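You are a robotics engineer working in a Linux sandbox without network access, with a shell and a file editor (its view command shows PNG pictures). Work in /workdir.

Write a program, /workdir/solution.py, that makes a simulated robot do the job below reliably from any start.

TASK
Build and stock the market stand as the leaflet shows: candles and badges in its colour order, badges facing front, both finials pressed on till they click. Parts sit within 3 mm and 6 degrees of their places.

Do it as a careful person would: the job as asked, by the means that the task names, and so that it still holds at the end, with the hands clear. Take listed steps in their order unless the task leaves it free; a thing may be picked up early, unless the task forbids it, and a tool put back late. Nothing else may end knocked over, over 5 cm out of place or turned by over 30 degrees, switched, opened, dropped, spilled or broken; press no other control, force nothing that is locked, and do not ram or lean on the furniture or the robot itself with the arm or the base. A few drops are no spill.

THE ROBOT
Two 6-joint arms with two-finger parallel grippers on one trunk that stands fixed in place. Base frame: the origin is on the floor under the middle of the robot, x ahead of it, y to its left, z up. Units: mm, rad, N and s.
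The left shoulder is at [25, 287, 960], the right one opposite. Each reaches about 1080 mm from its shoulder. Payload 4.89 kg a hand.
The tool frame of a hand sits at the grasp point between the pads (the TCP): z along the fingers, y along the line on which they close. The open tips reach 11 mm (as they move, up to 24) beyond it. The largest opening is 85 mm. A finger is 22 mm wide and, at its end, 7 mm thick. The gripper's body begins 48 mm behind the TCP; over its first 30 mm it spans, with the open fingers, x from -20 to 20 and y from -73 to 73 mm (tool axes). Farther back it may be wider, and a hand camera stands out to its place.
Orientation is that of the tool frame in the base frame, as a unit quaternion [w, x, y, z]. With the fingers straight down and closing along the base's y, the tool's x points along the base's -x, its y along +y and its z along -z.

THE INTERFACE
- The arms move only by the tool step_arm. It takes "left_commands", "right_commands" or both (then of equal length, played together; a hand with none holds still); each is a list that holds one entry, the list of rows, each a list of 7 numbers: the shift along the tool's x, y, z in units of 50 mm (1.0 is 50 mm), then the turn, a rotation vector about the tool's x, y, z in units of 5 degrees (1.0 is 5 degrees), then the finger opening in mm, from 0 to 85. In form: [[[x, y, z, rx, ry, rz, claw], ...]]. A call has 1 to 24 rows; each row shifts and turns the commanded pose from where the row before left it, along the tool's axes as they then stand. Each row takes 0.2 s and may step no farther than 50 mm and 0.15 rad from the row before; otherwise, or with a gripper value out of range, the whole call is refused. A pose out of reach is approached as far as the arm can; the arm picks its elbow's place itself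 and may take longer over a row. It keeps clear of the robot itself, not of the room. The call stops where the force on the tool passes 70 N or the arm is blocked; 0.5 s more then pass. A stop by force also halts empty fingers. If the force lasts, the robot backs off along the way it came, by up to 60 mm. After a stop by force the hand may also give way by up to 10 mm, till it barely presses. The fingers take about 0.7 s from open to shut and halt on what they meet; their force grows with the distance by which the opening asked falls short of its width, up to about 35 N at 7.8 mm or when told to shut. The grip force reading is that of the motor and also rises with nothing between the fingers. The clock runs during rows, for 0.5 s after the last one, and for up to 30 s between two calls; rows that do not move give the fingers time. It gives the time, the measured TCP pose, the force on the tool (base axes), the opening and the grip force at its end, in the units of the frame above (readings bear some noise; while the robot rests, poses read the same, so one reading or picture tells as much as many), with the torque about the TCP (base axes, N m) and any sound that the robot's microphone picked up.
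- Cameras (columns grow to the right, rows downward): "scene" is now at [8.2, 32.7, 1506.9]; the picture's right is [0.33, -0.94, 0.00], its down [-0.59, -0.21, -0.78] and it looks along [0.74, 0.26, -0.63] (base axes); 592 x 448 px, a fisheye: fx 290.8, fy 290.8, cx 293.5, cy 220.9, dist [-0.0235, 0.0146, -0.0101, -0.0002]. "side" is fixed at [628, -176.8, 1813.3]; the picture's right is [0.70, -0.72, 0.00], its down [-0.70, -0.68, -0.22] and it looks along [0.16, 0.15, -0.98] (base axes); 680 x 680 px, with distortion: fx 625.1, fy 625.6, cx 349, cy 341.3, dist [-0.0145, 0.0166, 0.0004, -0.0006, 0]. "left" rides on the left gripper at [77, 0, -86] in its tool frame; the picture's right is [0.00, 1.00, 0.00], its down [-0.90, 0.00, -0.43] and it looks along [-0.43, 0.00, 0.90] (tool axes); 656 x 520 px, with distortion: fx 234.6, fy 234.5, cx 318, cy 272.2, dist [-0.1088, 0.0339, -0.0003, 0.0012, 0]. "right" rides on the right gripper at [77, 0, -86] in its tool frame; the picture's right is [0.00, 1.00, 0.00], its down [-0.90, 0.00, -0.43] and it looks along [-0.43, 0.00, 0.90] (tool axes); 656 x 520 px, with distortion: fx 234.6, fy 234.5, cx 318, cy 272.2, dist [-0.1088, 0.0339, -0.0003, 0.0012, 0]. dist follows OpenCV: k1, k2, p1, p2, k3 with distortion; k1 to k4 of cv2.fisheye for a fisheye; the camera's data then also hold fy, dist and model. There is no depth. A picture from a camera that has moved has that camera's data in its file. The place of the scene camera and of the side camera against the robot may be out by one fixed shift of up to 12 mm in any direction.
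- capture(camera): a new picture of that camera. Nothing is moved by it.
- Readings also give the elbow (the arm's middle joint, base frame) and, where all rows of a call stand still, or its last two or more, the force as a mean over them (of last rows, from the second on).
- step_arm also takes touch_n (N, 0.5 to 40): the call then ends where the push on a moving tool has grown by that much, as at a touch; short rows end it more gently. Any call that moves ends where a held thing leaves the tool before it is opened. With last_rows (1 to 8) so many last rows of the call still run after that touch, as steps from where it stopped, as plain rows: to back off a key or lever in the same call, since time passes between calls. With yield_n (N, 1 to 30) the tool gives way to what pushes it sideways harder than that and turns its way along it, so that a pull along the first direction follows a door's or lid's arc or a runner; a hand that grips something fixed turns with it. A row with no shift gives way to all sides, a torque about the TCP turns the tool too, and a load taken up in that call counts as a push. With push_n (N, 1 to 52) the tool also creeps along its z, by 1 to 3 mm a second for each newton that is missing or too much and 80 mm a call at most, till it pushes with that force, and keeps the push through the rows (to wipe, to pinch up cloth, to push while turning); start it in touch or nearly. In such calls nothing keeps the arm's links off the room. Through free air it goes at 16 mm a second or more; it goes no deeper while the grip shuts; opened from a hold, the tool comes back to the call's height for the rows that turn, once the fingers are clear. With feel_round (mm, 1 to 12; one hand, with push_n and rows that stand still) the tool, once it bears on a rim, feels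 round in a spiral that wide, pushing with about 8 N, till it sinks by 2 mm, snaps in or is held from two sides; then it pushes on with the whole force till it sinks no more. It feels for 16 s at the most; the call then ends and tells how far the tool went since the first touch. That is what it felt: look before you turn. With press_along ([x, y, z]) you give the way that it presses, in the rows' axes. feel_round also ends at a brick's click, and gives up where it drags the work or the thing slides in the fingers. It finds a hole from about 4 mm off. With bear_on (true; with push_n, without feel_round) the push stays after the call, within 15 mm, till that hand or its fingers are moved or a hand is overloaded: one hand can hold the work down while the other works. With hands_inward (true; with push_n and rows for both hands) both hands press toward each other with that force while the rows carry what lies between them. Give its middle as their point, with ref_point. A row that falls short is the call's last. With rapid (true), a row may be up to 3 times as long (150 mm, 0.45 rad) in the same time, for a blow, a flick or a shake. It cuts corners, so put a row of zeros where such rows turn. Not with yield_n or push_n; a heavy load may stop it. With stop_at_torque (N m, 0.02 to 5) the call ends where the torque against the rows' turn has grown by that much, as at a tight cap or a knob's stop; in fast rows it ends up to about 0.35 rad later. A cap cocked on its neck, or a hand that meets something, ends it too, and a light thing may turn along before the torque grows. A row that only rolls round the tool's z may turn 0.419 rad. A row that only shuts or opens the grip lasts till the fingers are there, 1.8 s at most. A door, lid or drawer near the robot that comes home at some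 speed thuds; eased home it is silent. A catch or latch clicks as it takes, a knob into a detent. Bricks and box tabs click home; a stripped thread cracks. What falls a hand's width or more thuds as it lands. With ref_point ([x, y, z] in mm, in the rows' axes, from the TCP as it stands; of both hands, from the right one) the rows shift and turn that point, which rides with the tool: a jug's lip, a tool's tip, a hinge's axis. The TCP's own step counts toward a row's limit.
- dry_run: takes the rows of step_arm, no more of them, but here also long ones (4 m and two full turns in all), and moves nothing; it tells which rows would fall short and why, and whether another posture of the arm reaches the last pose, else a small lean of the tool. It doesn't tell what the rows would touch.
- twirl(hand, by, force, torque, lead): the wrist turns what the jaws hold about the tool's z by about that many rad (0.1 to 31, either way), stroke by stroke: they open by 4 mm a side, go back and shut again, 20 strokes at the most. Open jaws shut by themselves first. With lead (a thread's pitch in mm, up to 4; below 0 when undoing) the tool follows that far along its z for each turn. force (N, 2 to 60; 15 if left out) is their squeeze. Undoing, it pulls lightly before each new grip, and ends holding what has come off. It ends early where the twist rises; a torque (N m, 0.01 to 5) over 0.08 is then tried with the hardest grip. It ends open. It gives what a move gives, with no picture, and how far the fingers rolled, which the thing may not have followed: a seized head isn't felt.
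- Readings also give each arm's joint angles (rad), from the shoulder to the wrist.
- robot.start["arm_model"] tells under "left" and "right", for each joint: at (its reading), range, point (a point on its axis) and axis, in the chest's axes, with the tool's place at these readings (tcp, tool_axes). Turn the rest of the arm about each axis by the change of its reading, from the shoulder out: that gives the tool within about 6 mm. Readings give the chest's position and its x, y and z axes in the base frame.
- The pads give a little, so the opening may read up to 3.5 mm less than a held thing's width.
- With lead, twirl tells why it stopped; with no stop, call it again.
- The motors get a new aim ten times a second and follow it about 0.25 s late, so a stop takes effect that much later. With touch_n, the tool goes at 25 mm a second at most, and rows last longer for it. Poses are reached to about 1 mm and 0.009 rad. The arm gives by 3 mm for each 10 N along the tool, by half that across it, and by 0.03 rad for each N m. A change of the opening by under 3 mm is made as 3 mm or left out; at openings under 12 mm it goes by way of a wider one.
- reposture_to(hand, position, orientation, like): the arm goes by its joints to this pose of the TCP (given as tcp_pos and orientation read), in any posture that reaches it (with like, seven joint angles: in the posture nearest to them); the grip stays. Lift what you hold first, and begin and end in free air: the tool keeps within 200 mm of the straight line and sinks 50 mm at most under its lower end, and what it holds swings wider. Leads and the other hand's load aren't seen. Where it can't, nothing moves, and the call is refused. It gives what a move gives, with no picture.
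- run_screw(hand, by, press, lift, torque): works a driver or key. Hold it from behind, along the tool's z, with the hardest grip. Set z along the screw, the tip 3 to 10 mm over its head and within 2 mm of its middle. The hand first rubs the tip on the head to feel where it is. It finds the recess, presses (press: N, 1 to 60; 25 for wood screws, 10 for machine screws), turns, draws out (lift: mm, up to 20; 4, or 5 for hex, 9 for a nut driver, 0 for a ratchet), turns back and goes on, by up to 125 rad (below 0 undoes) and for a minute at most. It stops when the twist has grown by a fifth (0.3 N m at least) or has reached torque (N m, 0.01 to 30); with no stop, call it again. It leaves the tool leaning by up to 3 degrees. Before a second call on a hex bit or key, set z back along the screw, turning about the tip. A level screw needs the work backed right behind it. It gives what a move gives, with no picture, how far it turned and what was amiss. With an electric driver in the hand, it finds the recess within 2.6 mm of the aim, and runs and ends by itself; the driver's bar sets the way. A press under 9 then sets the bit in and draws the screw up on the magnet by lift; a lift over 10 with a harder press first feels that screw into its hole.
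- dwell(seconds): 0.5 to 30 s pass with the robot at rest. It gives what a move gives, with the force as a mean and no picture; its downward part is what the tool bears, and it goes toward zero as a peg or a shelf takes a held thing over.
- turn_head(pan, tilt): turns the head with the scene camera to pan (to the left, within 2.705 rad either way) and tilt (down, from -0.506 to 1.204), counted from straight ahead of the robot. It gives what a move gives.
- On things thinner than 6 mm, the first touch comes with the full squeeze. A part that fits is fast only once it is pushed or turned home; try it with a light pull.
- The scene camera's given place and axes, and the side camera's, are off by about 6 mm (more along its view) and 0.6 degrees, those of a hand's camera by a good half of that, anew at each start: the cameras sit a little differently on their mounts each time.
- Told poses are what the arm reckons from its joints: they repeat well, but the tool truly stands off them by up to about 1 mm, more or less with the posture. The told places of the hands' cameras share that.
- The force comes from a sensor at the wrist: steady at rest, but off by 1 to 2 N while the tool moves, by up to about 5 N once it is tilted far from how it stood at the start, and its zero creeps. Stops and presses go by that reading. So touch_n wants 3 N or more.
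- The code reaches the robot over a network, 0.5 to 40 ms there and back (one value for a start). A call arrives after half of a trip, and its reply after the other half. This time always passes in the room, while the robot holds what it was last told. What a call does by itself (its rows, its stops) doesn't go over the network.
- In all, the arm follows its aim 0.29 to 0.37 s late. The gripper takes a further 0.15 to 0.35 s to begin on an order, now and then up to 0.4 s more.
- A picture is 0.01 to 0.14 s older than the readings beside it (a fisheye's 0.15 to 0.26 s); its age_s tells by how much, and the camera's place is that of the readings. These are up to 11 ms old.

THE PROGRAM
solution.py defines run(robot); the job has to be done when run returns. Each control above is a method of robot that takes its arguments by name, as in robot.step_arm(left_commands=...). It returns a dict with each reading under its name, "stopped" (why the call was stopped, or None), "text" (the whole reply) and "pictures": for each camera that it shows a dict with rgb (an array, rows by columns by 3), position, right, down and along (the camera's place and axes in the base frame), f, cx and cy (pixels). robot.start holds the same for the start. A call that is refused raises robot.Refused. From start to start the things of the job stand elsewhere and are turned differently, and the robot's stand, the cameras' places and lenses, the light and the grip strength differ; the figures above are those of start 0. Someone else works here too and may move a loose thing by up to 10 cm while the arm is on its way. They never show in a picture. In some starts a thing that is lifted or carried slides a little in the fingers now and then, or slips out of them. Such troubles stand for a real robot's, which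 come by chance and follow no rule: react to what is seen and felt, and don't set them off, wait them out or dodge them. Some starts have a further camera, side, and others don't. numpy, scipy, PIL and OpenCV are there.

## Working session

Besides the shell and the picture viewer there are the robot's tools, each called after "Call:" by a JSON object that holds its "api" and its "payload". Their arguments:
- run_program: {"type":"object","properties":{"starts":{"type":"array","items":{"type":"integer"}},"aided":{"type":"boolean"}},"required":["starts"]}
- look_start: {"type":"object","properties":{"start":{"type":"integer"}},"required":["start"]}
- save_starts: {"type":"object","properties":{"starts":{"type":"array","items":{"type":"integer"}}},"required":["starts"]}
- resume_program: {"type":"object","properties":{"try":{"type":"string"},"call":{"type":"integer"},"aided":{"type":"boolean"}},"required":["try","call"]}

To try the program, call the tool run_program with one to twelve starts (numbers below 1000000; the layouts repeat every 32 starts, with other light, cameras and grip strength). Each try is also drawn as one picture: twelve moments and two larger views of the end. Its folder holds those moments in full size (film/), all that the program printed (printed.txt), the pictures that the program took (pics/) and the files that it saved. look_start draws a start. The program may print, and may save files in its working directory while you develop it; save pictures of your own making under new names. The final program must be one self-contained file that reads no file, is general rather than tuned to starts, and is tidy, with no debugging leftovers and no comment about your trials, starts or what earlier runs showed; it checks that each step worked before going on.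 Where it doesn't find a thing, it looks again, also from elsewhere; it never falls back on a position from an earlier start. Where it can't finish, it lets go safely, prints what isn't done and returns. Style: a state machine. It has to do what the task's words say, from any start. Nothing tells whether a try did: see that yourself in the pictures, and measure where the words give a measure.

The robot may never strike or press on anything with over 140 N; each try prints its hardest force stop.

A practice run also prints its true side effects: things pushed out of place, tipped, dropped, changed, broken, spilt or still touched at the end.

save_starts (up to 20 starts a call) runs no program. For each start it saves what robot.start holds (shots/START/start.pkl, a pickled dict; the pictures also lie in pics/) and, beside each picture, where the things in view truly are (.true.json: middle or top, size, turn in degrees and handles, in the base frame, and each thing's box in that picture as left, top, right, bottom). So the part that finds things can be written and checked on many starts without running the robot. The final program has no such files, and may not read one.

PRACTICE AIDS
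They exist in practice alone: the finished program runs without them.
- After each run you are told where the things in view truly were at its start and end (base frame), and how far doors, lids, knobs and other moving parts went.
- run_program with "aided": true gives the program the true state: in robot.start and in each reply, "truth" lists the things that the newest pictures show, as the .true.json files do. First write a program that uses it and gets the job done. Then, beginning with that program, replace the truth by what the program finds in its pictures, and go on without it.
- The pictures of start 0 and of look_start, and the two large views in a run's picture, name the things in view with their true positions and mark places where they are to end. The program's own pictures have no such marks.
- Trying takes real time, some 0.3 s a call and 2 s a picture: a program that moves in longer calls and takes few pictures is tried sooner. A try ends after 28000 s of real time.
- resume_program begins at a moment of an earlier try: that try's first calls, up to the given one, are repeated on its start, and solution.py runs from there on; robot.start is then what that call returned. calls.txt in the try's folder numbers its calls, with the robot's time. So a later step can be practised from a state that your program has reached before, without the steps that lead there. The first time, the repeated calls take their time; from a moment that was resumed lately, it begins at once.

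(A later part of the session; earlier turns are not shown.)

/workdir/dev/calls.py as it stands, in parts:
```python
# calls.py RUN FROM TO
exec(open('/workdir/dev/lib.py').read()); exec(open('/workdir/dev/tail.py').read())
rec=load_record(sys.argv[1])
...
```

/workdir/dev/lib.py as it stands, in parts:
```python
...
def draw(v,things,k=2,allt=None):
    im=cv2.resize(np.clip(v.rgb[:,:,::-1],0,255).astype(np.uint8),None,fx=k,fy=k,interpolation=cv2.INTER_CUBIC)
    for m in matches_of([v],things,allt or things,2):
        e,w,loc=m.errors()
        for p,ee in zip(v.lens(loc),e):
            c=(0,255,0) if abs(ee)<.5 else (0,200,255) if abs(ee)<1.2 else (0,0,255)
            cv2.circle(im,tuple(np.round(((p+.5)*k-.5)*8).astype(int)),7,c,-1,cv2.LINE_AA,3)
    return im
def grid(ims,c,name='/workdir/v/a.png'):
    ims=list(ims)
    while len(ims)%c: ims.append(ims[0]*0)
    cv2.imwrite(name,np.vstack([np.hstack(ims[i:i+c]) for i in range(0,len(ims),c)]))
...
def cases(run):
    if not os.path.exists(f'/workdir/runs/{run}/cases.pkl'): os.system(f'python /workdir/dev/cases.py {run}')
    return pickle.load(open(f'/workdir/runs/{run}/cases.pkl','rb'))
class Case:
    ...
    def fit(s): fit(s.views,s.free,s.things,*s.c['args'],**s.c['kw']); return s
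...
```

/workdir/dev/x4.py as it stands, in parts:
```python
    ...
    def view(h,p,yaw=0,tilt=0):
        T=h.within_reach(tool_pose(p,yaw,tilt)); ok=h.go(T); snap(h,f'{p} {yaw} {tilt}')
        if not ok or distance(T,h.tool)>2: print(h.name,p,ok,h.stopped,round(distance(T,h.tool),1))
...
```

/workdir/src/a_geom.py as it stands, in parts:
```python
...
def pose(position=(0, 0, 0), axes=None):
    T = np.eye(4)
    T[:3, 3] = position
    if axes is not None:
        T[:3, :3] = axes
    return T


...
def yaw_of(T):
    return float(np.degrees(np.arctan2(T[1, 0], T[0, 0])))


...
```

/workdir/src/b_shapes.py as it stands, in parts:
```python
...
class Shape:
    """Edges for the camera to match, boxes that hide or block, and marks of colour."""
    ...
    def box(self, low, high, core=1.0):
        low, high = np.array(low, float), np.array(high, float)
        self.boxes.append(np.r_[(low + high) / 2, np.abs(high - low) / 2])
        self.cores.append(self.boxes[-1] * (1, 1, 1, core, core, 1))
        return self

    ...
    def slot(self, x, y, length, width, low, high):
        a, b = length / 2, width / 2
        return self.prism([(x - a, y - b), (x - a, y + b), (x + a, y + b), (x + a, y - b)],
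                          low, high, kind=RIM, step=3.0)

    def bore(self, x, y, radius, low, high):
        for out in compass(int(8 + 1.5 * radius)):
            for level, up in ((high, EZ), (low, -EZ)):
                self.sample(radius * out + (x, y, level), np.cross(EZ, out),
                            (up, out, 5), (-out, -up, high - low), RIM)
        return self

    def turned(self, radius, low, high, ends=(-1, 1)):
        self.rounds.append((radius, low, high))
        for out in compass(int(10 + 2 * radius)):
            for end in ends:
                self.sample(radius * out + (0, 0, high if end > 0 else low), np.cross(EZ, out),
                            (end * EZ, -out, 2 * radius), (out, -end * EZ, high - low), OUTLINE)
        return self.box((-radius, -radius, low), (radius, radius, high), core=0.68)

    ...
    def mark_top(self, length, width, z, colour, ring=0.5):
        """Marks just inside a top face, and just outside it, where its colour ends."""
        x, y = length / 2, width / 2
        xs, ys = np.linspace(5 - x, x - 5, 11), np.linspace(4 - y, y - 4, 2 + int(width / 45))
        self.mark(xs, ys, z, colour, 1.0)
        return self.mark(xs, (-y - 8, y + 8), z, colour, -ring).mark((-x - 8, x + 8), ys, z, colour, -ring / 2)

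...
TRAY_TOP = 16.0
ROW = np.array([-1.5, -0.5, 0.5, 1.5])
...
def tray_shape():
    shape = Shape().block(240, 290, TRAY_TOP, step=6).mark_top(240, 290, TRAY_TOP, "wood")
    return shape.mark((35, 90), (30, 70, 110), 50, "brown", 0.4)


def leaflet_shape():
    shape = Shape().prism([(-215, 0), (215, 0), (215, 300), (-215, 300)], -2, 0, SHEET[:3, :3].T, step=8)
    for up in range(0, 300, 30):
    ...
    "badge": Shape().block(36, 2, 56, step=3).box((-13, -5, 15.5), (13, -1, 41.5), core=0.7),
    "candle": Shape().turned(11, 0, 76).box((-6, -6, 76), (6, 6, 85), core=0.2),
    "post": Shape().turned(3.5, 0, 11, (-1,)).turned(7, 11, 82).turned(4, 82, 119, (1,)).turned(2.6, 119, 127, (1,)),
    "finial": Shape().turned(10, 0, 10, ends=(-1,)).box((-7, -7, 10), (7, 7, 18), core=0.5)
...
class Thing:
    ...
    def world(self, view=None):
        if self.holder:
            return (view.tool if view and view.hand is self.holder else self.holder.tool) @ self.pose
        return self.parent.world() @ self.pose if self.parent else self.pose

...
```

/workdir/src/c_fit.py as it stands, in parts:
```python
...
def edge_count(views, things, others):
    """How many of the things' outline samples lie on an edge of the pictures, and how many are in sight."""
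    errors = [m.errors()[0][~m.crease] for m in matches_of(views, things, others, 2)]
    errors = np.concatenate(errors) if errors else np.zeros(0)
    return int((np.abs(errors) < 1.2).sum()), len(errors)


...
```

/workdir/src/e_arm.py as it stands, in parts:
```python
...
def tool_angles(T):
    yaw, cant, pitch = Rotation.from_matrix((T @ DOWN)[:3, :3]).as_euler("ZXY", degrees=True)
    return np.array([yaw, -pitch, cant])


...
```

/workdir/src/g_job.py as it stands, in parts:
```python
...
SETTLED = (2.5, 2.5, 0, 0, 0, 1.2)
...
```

View /workdir/v/a.png

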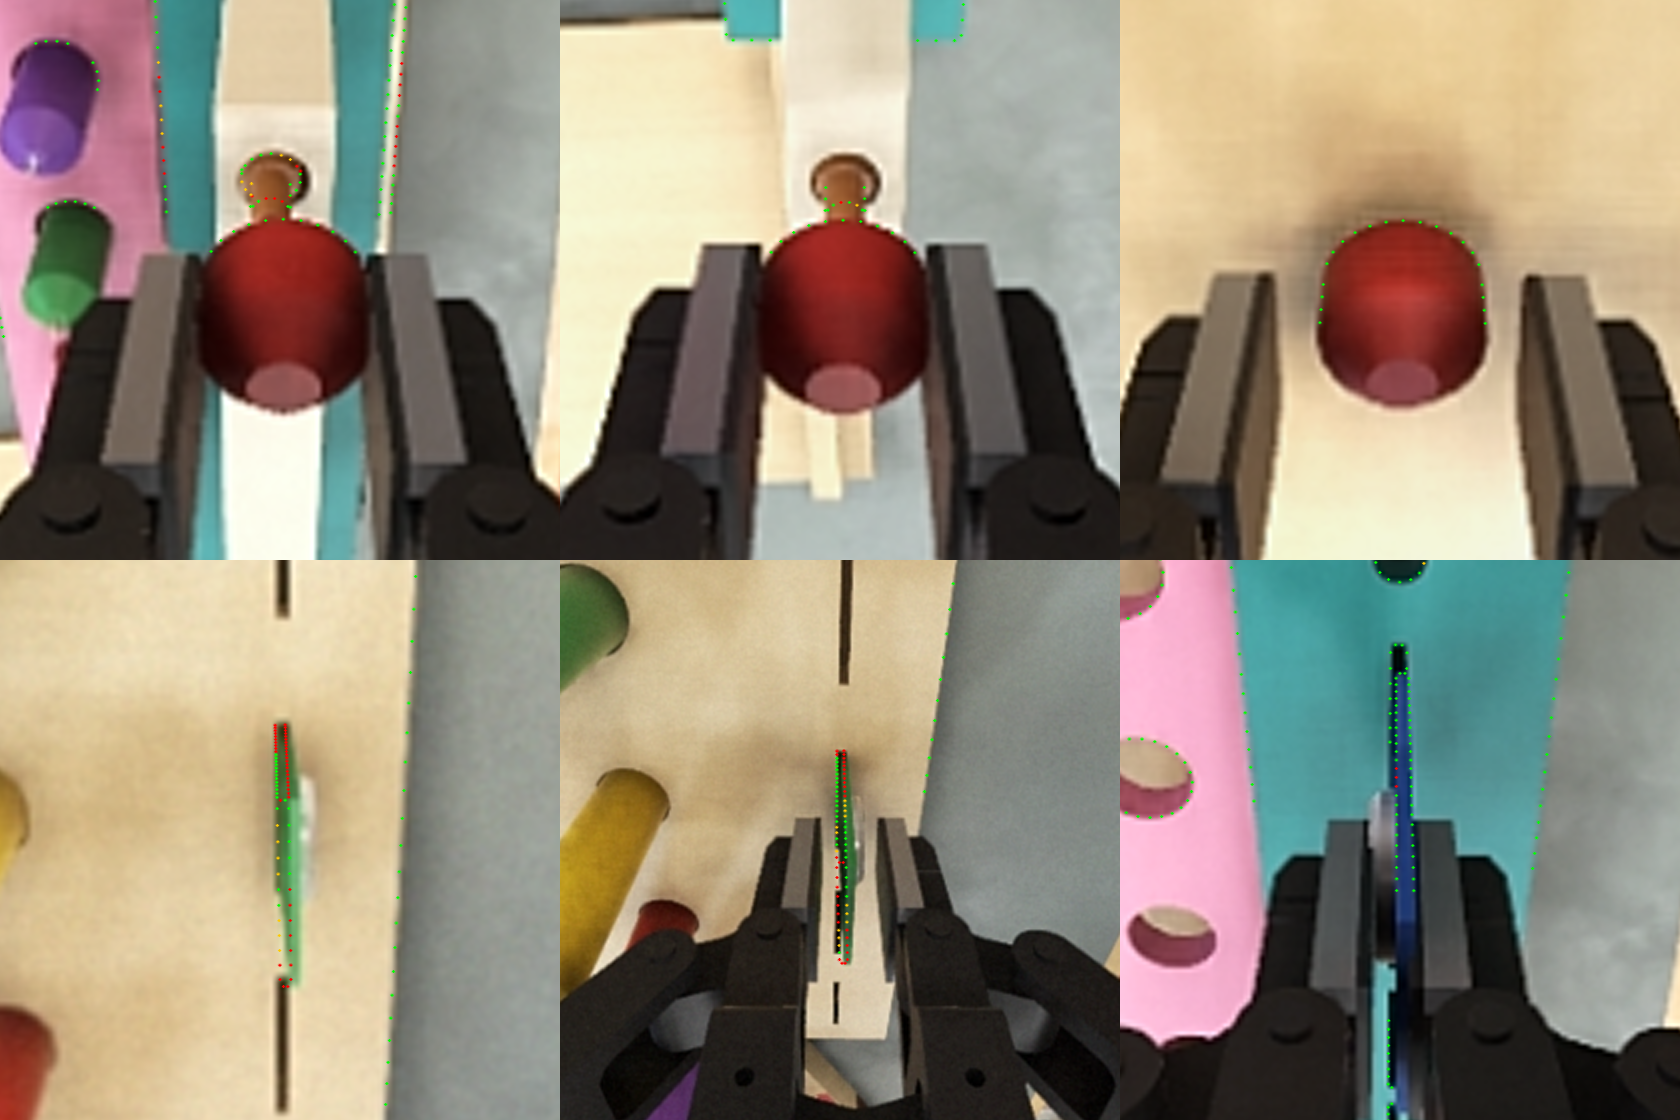

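```bash
cd /workdir && python - <<'E'
def sub(f,a,b,n=1):
    s=open(f).read(); assert s.count(a)>=1,(f,a); open(f,'w').write(s.replace(a,b) if n==0 else s.replace(a,b,n))
sub('src/b_shapes.py','''.mark_top(240, 290, TRAY_TOP, "wood")
''','''.mark_top(240, 290, TRAY_TOP, "wood")
    for i in ROW:
        shape.slot(58 * i, -120, 37, 2.8, 4, TRAY_TOP).bore(58 * i, -55, 11.7, 4, TRAY_TOP)
    for side_x, post_x in ((35, -90), (90, -30)):
        shape.slot(side_x, 70, 9.9, 101, 4, TRAY_TOP).bore(post_x, 115, 3.85, 5, TRAY_TOP)
''')
sub('src/b_shapes.py','''Shape().turned(11, 0, 76).box((-6, -6, 76), (6, 6, 85), core=0.2)''','''Shape().turned(11, 0, 76, (-1,)).box((-6, -6, 76), (6, 6, 85), core=0.2)''')
sub('src/b_shapes.py','''.turned(7, 11, 82).turned(4, 82, 119, (1,)).turned(2.6, 119, 127, (1,))''','''.turned(7, 11, 81).turned(4, 81, 118, (1,)).turned(2.6, 118, 127, (1,))''')
E
cat > /tmp/a.py <<'E'
exec(open('/workdir/dev/lib.py').read())
for c in (217,220):
    k=Case('009_start9',c,True); print(yaw_of(k.part.world()),yaw_of(k.things[1].world()),k.part.pose[:3,3],tool_angles(k.view.tool))
ims=[]
for run,c in (('009_start0',527),('009_start0',412),('009_start12',463),('009_start17',364)):
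    cs=cases(run); c=min([x for x in cs if x['who'][0]=='spot'],key=lambda x:abs(x['call']-c))
    k=Case(run,c); t=k.things[1]; fit(k.views,{t:SETTLED},k.things,(6,3,2)); print(edge_count(k.views,[t],k.things)); ims.append(draw(k.view,[t],2,k.things)[:700,200:1100])
grid(ims,2)
E
python /tmp/a.py
```

```text
-91.92632911534793 -92.83061797297387 [  29.  -119.5    4. ] [87.   8.   0.3]
-90.89361526592822 -92.84817678635032 [  29.  -119.9    4. ] [88.1  8.   0. ]
(248, 248)
(168, 168)
(448, 449)
(286, 288)
```

View /workdir/v/a.png

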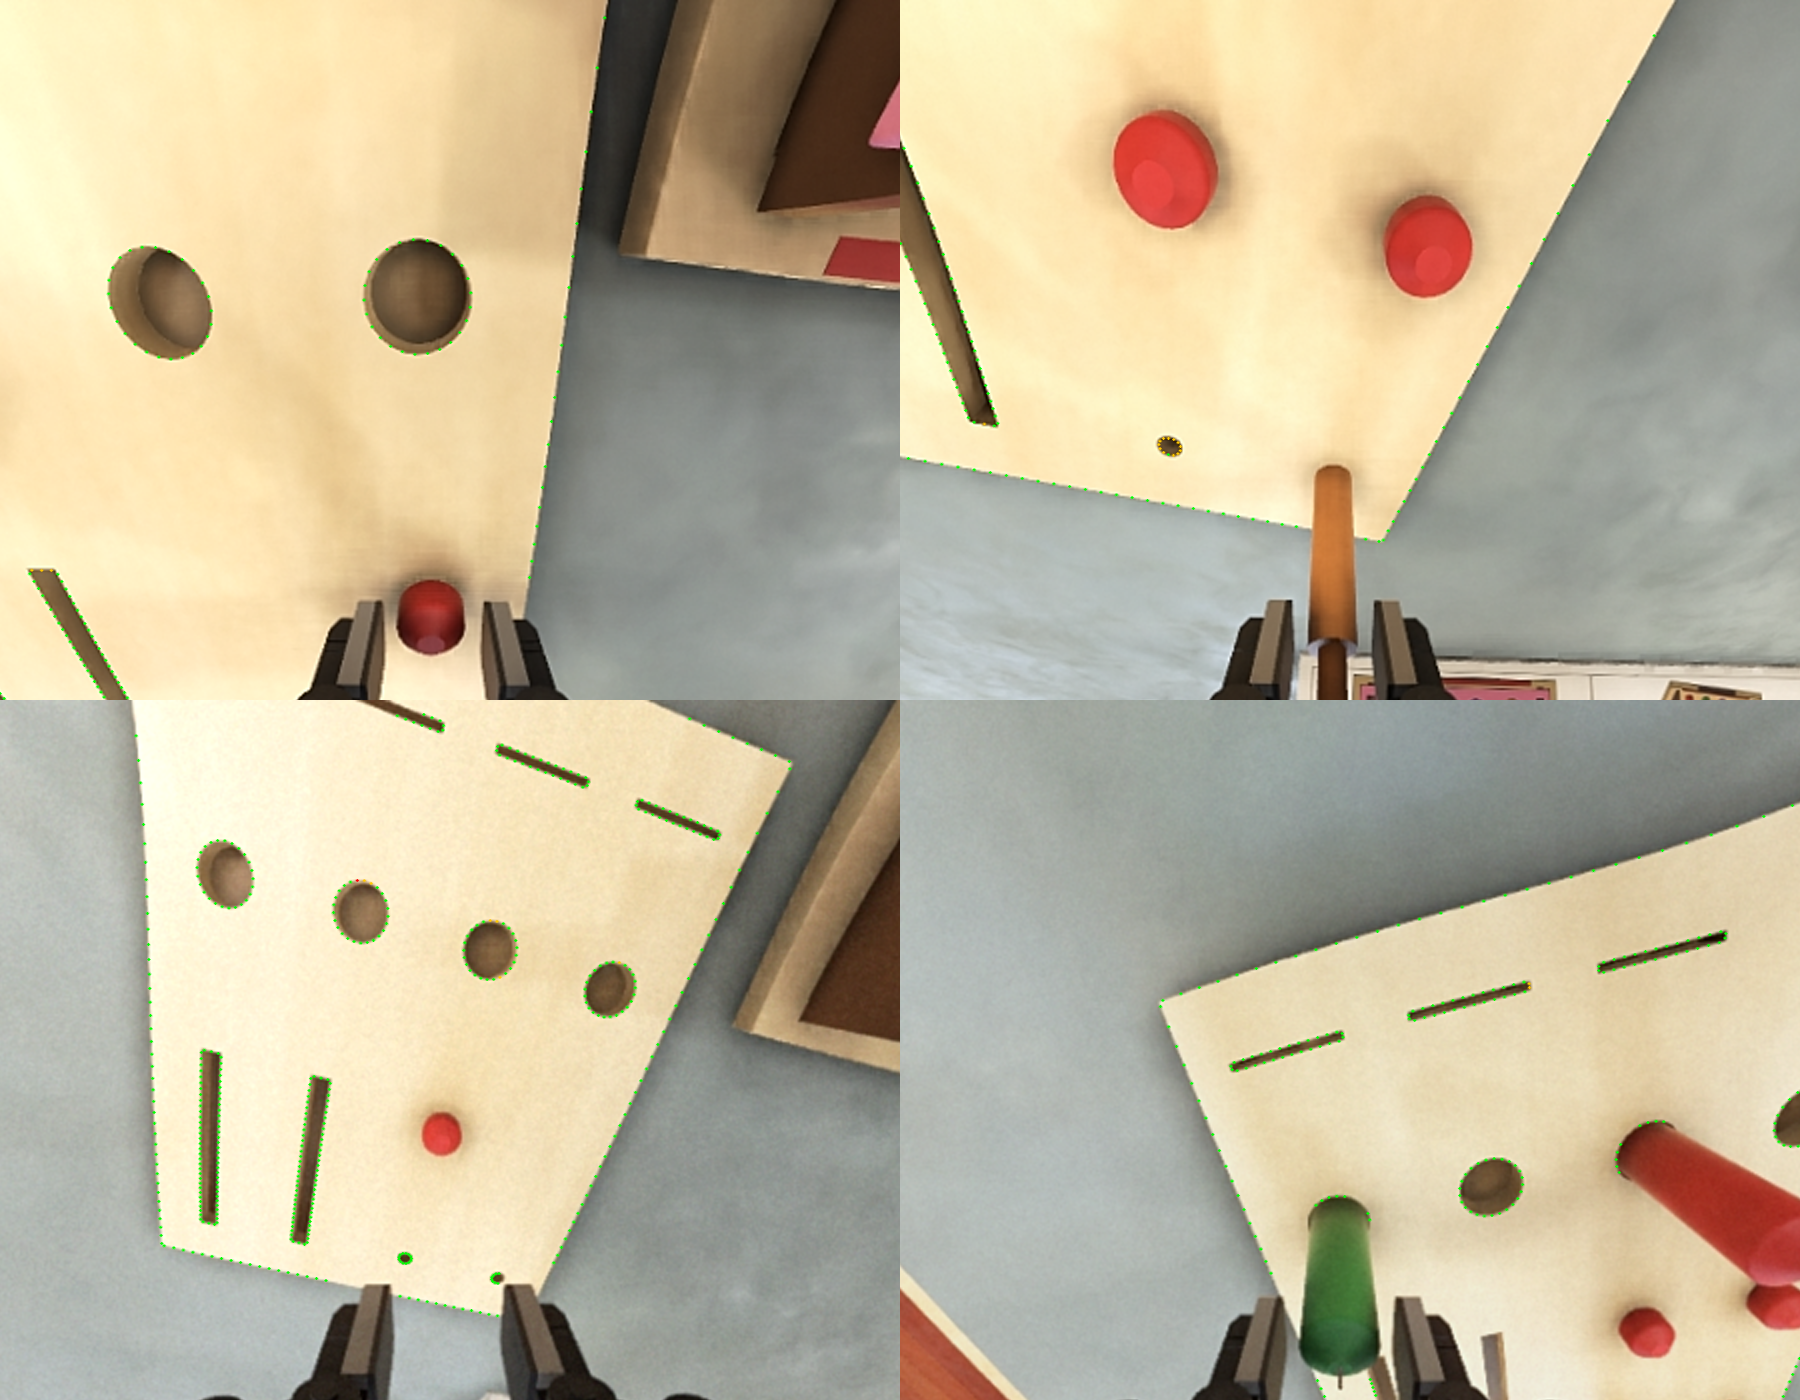

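```bash
cd /workdir && ls . src dev runs 2>/dev/null | head -120 && wc -l src/*.py dev/* && cat build.sh && cat src/a_geom.py src/b_shapes.py
```

```text
.:
__pycache__
build.sh
dev
pics
runs
sheet.py
shots
solution.py
src
start0
tab.py
v

dev:
a_geom.py
b_shapes.py
c_fit.py
calls.py
cases.py
col.py
leaf0.py
lg.sh
lib.py
m2.py
meas.py
mont.py
rect.py
sheet2.py
t_find.py
t_free.py
t_lay.py
t_leaf.py
t_mask.py
t_plan.py
t_prof.py
t_read.py
t_sign.py
t_slide.py
t_tray.py
tail.py
x1.py
x2.py
x3.py
x4.py
xlib.py

runs:
002_start1
004_start0
005_start0
006_start0
007_start1
007_start12
007_start15
007_start17
007_start21
007_start26
007_start27
007_start28
007_start30
007_start5
007_start6
007_start9
008_start0
008_start17
008_start26
009_start0
009_start12
009_start17
009_start26
009_start5
009_start9

src:
a_geom.py
b_shapes.py
c_fit.py
d_find.py
e_arm.py
f_plan.py
g_job.py
    83 src/a_geom.py
   242 src/b_shapes.py
   296 src/c_fit.py
    91 src/d_find.py
   145 src/e_arm.py
   198 src/f_plan.py
   374 src/g_job.py
    82 dev/a_geom.py
   109 dev/b_shapes.py
   231 dev/c_fit.py
     9 dev/calls.py
    25 dev/cases.py
    30 dev/col.py
    18 dev/leaf0.py
     3 dev/lg.sh
    68 dev/lib.py
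    31 dev/m2.py
    93 dev/meas.py
     8 dev/mont.py
    32 dev/rect.py
    21 dev/sheet2.py
    16 dev/t_find.py
    12 dev/t_free.py
    12 dev/t_lay.py
    16 dev/t_leaf.py
    14 dev/t_mask.py
    19 dev/t_plan.py
    26 dev/t_prof.py
    16 dev/t_read.py
    10 dev/t_sign.py
    26 dev/t_slide.py
    15 dev/t_tray.py
    64 dev/tail.py
    19 dev/x1.py
    30 dev/x2.py
    33 dev/x3.py
    18 dev/x4.py
    45 dev/xlib.py
  2580 total
#!/bin/bash
# build.sh [final | RUN CALL]
cd /workdir
if [ "$1" = final ]; then cat src/*.py | grep -v '#dev$' > solution.py
else cat src/*.py dev/tail.py > solution.py
  [ -n "$1" ] && sed -i "s/^RESUME = None/RESUME = ('$1', $2)/" solution.py
fi
python -m py_compile solution.py
import copy
import itertools

import cv2
import numpy as np
from scipy.ndimage import distance_transform_edt, gaussian_filter1d
from scipy.spatial.transform import Rotation

# ---------------------------------------------------------------------------
# Geometry helpers (mm; poses are 4 x 4 matrices)
# ---------------------------------------------------------------------------

EX, EY, EZ = np.eye(3)


def unit(v):
    v = np.asarray(v, float)
    return v / np.maximum(np.linalg.norm(v, axis=-1, keepdims=True), 1e-9)


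def pose(position=(0, 0, 0), axes=None):
    T = np.eye(4)
    T[:3, 3] = position
    if axes is not None:
        T[:3, :3] = axes
    return T


def shift(x=0.0, y=0.0, z=0.0):
    return pose((x, y, z))


def spin(vector):
    """Rotation matrix of a rotation vector in rad."""
    return cv2.Rodrigues(np.asarray(vector, float))[0]


def turn(axis, degrees):
    return pose(axes=spin(np.asarray(axis, float) * np.radians(degrees)))


def rotvec(R):
    return Rotation.from_matrix(R[:3, :3]).as_rotvec()


def inverse(T):
    return pose(-T[:3, :3].T @ T[:3, 3], T[:3, :3].T)


def carry(T, points):
    return np.asarray(points, float) @ T[:3, :3].T + T[:3, 3]


def nudged(T, twist):
    """T shifted and turned by a small twist given in its own axes."""
    return T @ pose(twist[:3], spin(twist[3:]))


def twist_between(A, B):
    D = inverse(A) @ B
    return np.r_[D[:3, 3], rotvec(D)]


def distance(A, B):
    return float(np.linalg.norm(A[:3, 3] - B[:3, 3]))


def angle(A, B):
    return float(np.degrees(np.linalg.norm(rotvec(A[:3, :3].T @ B[:3, :3]))))


def yaw_of(T):
    return float(np.degrees(np.arctan2(T[1, 0], T[0, 0])))


def lean_of(T):
    return float(np.degrees(np.arccos(np.clip(T[2, 2], -1, 1))))


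def at_height(T, z):
    return pose((T[0, 3], T[1, 3], z), T[:3, :3])


# ---------------------------------------------------------------------------
# Shapes
# ---------------------------------------------------------------------------

OUTLINE, RIM, PAINT = 0, 1, 2


class Shape:
    """Edges for the camera to match, boxes that hide or block, and marks of colour."""

    def __init__(self):
        self.rows = []          # point, tangent, two faces' normals, ways and widths, kind
        self.boxes = []         # middle and half size of boxes that enclose it
        self.cores = []         # the same of boxes that it encloses
        self.rounds = []        # radius, bottom and top of turned sections
        self.marks = []         # point, colour, and weight (below 0: not of that colour)

    def box(self, low, high, core=1.0):
        low, high = np.array(low, float), np.array(high, float)
        self.boxes.append(np.r_[(low + high) / 2, np.abs(high - low) / 2])
        self.cores.append(self.boxes[-1] * (1, 1, 1, core, core, 1))
        return self

    def sample(self, point, tangent, face_a, face_b, kind):
        self.rows.append(np.r_[point, tangent, face_a[0], face_a[1], face_a[2],
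                               face_b[0], face_b[1], face_b[2], kind])

    def edge(self, a, b, face_a, face_b, kind=OUTLINE, step=4.0):
        """A straight edge; a face is its normal, its way from the edge and its width."""
        a, b = np.array(a, float), np.array(b, float)
        length = np.linalg.norm(b - a)
        margin = min(1.5, length * 0.3) / length
        for s in np.linspace(margin, 1 - margin, max(2, int(length / step))):
            self.sample(a + s * (b - a), unit(b - a), face_a, face_b, kind)
        return self

    def prism(self, outline, low, high, axes=np.eye(3), kind=OUTLINE, step=4.0):
        """An anticlockwise outline drawn out along the third of the axes; a hole runs clockwise."""
        u, v, w = np.asarray(axes, float)
        corners = [x * u + y * v for x, y in outline]
        for before, a, b in zip(np.roll(corners, 1, 0), corners, np.roll(corners, -1, 0)):
            along, earlier = unit(b - a), unit(a - before)
            out, length = np.cross(along, w), np.linalg.norm(b - a)
            for level, up in ((high, w), (low, -w)):
                self.edge(a + level * w, b + level * w, (up, -out, 10), (out, -up, high - low), kind, step)
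            if kind == OUTLINE and np.cross(earlier, along) @ w > 0:
                self.edge(a + low * w, a + high * w, (out, along, length),
                          (np.cross(earlier, w), -earlier, np.linalg.norm(a - before)), kind, min(step, 2.0))
        return self

    def block(self, length, width, height, step=4.0):
        x, y = length / 2, width / 2
        self.prism([(-x, -y), (x, -y), (x, y), (-x, y)], 0, height, step=step)
        return self.box((-x, -y, 0), (x, y, height))

    def slot(self, x, y, length, width, low, high):
        a, b = length / 2, width / 2
        return self.prism([(x - a, y - b), (x - a, y + b), (x + a, y + b), (x + a, y - b)],
                          low, high, kind=RIM, step=3.0)

    def bore(self, x, y, radius, low, high):
        for out in compass(int(8 + 1.5 * radius)):
            for level, up in ((high, EZ), (low, -EZ)):
                self.sample(radius * out + (x, y, level), np.cross(EZ, out),
                            (up, out, 5), (-out, -up, high - low), RIM)
        return self

    def turned(self, radius, low, high, ends=(-1, 1)):
        self.rounds.append((radius, low, high))
        for out in compass(int(10 + 2 * radius)):
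            for end in ends:
                self.sample(radius * out + (0, 0, high if end > 0 else low), np.cross(EZ, out),
                            (end * EZ, -out, 2 * radius), (out, -end * EZ, high - low), OUTLINE)
        return self.box((-radius, -radius, low), (radius, radius, high), core=0.68)

    def mark(self, xs, ys, z, colour, weight, T=np.eye(4)):
        """A grid of marks that share the weight."""
        points = [(x, y, z) for x in xs for y in ys]
        self.marks += [(carry(T, p), colour, weight / len(points)) for p in points]
        return self

    def mark_top(self, length, width, z, colour, ring=0.5):
        """Marks just inside a top face, and just outside it, where its colour ends."""
        x, y = length / 2, width / 2
        xs, ys = np.linspace(5 - x, x - 5, 11), np.linspace(4 - y, y - 4, 2 + int(width / 45))
        self.mark(xs, ys, z, colour, 1.0)
        return self.mark(xs, (-y - 8, y + 8), z, colour, -ring).mark((-x - 8, x + 8), ys, z, colour, -ring / 2)

    def done(self):
        self.rows, self.boxes, self.cores = np.array(self.rows), np.array(self.boxes), np.array(self.cores)
        return self

    def edges_from(self, eye):
        """The edge samples, with the flanks of turned sections as seen from eye."""
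        flanks = Shape()
        reach, towards = np.hypot(*eye[:2]), np.arctan2(eye[1], eye[0])
        front = np.array([np.cos(towards), np.sin(towards), 0])
        for radius, low, high in self.rounds:
            for sign in (-1, 1) if reach > 1.3 * radius else ():
                out = spin(sign * np.arccos(radius / reach) * EZ) @ front
                flanks.edge(radius * out + low * EZ, radius * out + high * EZ,
                            (front, -out, 2 * radius), (-front, -out, 2 * radius), step=2.5)
        return np.vstack([self.rows, *flanks.rows])


def compass(count):
    return [np.array([np.cos(a), np.sin(a), 0]) for a in np.linspace(0, 2 * np.pi, count, endpoint=False)]


def finger_reach(opening):
    """How far the finger tips stand beyond the TCP."""
    return float(np.sqrt(57.5 ** 2 - (opening / 2 - 5.7) ** 2) - 33.0)


def finger_boxes(opening):
    """Middle and half size, in the tool's axes, of boxes that enclose the fingers."""
    inner, tip = opening / 2, finger_reach(opening)
    shape = Shape()
    for side in (-1, 1):
        shape.box((-11, side * inner, tip - 38), (11, side * (inner + 7.5), tip))
        shape.box((-13.5, side * (inner + 5), tip - 42), (13.5, side * (inner + 14), tip - 5))
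        shape.box((-20, side * inner * 0.6, -52), (20, side * (inner + 28), tip - 37))
        shape.box((-14, side * inner, -52), (14, side * min(inner + 44, 73), tip - 52))
    return np.array(shape.boxes)


PALM = np.array(Shape().box((-20, -73, -80), (20, 73, -48)).boxes)
HAND_BODY = np.array(Shape().box((-20, -73, -80), (20, 73, -48)).box((-42, -48, -290), (42, 48, -78))
                     .box((20, -32, -130), (102, 32, -70)).boxes)


# ---------------------------------------------------------------------------
# The kit. A part's origin is the middle of its foot; the fingers close along its y.
# ---------------------------------------------------------------------------

TABLE_Z = 740.0
RACK_Z = 756.0
TRAY_TOP = 16.0
ROW = np.array([-1.5, -0.5, 0.5, 1.5])
SHEET = turn(EX, 60.0)          # the leaflet's face from the middle of its foot: x right, y up the page


def base_shape():
    shape = Shape().block(300, 140, 20).mark_top(300, 140, 20, "wood")
    for x in (-1, 1):
        shape.slot(125 * x, 0, 9.9, 101, 8, 20)
        shape.edge((110 * x, -62, 20.3), (110 * x, -69, 20.3), (EZ, -x * EX, 7), (EZ, x * EX, 10), PAINT, 2)
    shape.edge((-110, -62, 20.3), (110, -62, 20.3), (EZ, -EY, 7), (EZ, EY, 10), PAINT)
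    shape.mark((-125, 125), np.linspace(-40, 40, 5), 20, "dark", 0.5)
    return shape.mark(np.linspace(-100, 100, 9), (-65,), 20, "red", 0.4)


def side_shape():
    outline = [(-50, 0), (50, 0), (50, 12), (60, 12), (60, 84), (43, 84), (43, 100), (17, 100), (17, 84),
               (0, 84), (0, 48), (-17, 48), (-17, 64), (-43, 64), (-43, 48), (-60, 48), (-60, 12), (-50, 12)]
    shape = Shape().prism(outline, -4.5, 4.5, (EX, EZ, -EY), step=3)
    for x0, x1, z0, z1 in ((-50, 50, 0, 12), (-60, 60, 12, 48), (0, 60, 48, 84),
                           (-43, -17, 48, 64), (17, 43, 84, 100)):
        shape.box((x0, -4.5, z0), (x1, 4.5, z1))
    return shape


def shelf_shape(colour):
    shape = Shape().block(280, 54, 12).mark_top(280, 54, 12, colour)
    for x in (-1, 1):
        shape.slot(125 * x, 0, 10, 27, 0, 12)
        if colour == "teal":
            shape.bore(100 * x, 0, 3.85, 0, 12)
    for i in ROW:
        if colour == "teal":
            shape.slot(44 * i, 0, 37, 2.8, 3, 12)
        else:
            shape.bore(54 * i, 0, 11.7, 0, 12)
    return shape


def sign_shape():
    shape = Shape().block(224, 16, 36).bore(-100, 0, 4.35, 0, 36).bore(100, 0, 4.35, 0, 36)
    return shape.mark_top(224, 16, 36, "white", ring=0.7).mark((-100, 100), (0,), 36, "dark", 0.2)


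def tray_shape():
    shape = Shape().block(240, 290, TRAY_TOP, step=6).mark_top(240, 290, TRAY_TOP, "wood")
    for i in ROW:
        shape.slot(58 * i, -120, 37, 2.8, 4, TRAY_TOP).bore(58 * i, -55, 11.7, 4, TRAY_TOP)
    for side_x, post_x in ((35, -90), (90, -30)):
        shape.slot(side_x, 70, 9.9, 101, 4, TRAY_TOP).bore(post_x, 115, 3.85, 5, TRAY_TOP)
    return shape.mark((35, 90), (30, 70, 110), 50, "brown", 0.4)


def leaflet_shape():
    shape = Shape().prism([(-215, 0), (215, 0), (215, 300), (-215, 300)], -2, 0, SHEET[:3, :3].T, step=8)
    for up in range(0, 300, 30):
        low, high = carry(SHEET, (-215, up, 0)), carry(SHEET, (215, up + 30, 0))
        shape.box(low, (215, 200, high[2]), core=0.0)
    across = np.linspace(45, 150, 6)
    shape.mark(across, (24, 38), 0, "reddish", 1.0, SHEET).mark(across, (52, 70), 0, "greenish", 0.7, SHEET)
    shape.mark((-195, -175, -35, -15, 10, 195), (20, 60), 0, "white", 0.5, SHEET)
    return shape.mark((-125, -105, -85), (32, 52), 0, "white", -0.3, SHEET)


SHAPES = {name: shape.done() for name, shape in {
    "base": base_shape(),
    "tray": tray_shape(),
    "leaflet": leaflet_shape(),
    "side": side_shape(),
    "candle shelf": shelf_shape("pink"),
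    "badge shelf": shelf_shape("teal"),
    "sign": sign_shape(),
    "badge": Shape().block(36, 2, 56, step=3).box((-13, -5, 15.5), (13, -1, 41.5), core=0.7),
    "candle": Shape().turned(11, 0, 76, (-1,)).box((-6, -6, 76), (6, 6, 85), core=0.2),
    "post": Shape().turned(3.5, 0, 11, (-1,)).turned(7, 11, 81).turned(4, 81, 118, (1,)).turned(2.6, 118, 127, (1,)),
    "finial": Shape().turned(10, 0, 10, ends=(-1,)).box((-7, -7, 10), (7, 7, 18), core=0.5)
                     .mark((-4, 4), (-4, 4), 12, "red", 1.0).mark((-16, 16), (-16, 16), 8, "red", -1.0),
}.items()}


class Thing:
    """Something in the room. Its pose counts from its parent, from the tool that holds it, or from the base frame."""

    def __init__(self, kind, colour, T, parent=None):
        self.kind, self.colour, self.shape = kind, colour, SHAPES[kind]
        self.pose, self.parent, self.holder = T, parent, None
        self.pivot = np.zeros(3)

    def __str__(self):
        return f"{self.colour} {self.kind}"

    def world(self, view=None):
        if self.holder:
            return (view.tool if view and view.hand is self.holder else self.holder.tool) @ self.pose
        return self.parent.world() @ self.pose if self.parent else self.pose

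    def lineage(self):
        return [self] + (self.parent.lineage() if self.parent else [])

    def put(self, T, parent=None):
        """Let it rest at the pose T in the base frame, and go with the parent from now on."""
        self.pose = inverse(parent.world()) @ T if parent else T
        self.parent, self.holder, self.pivot = parent, None, np.zeros(3)
```

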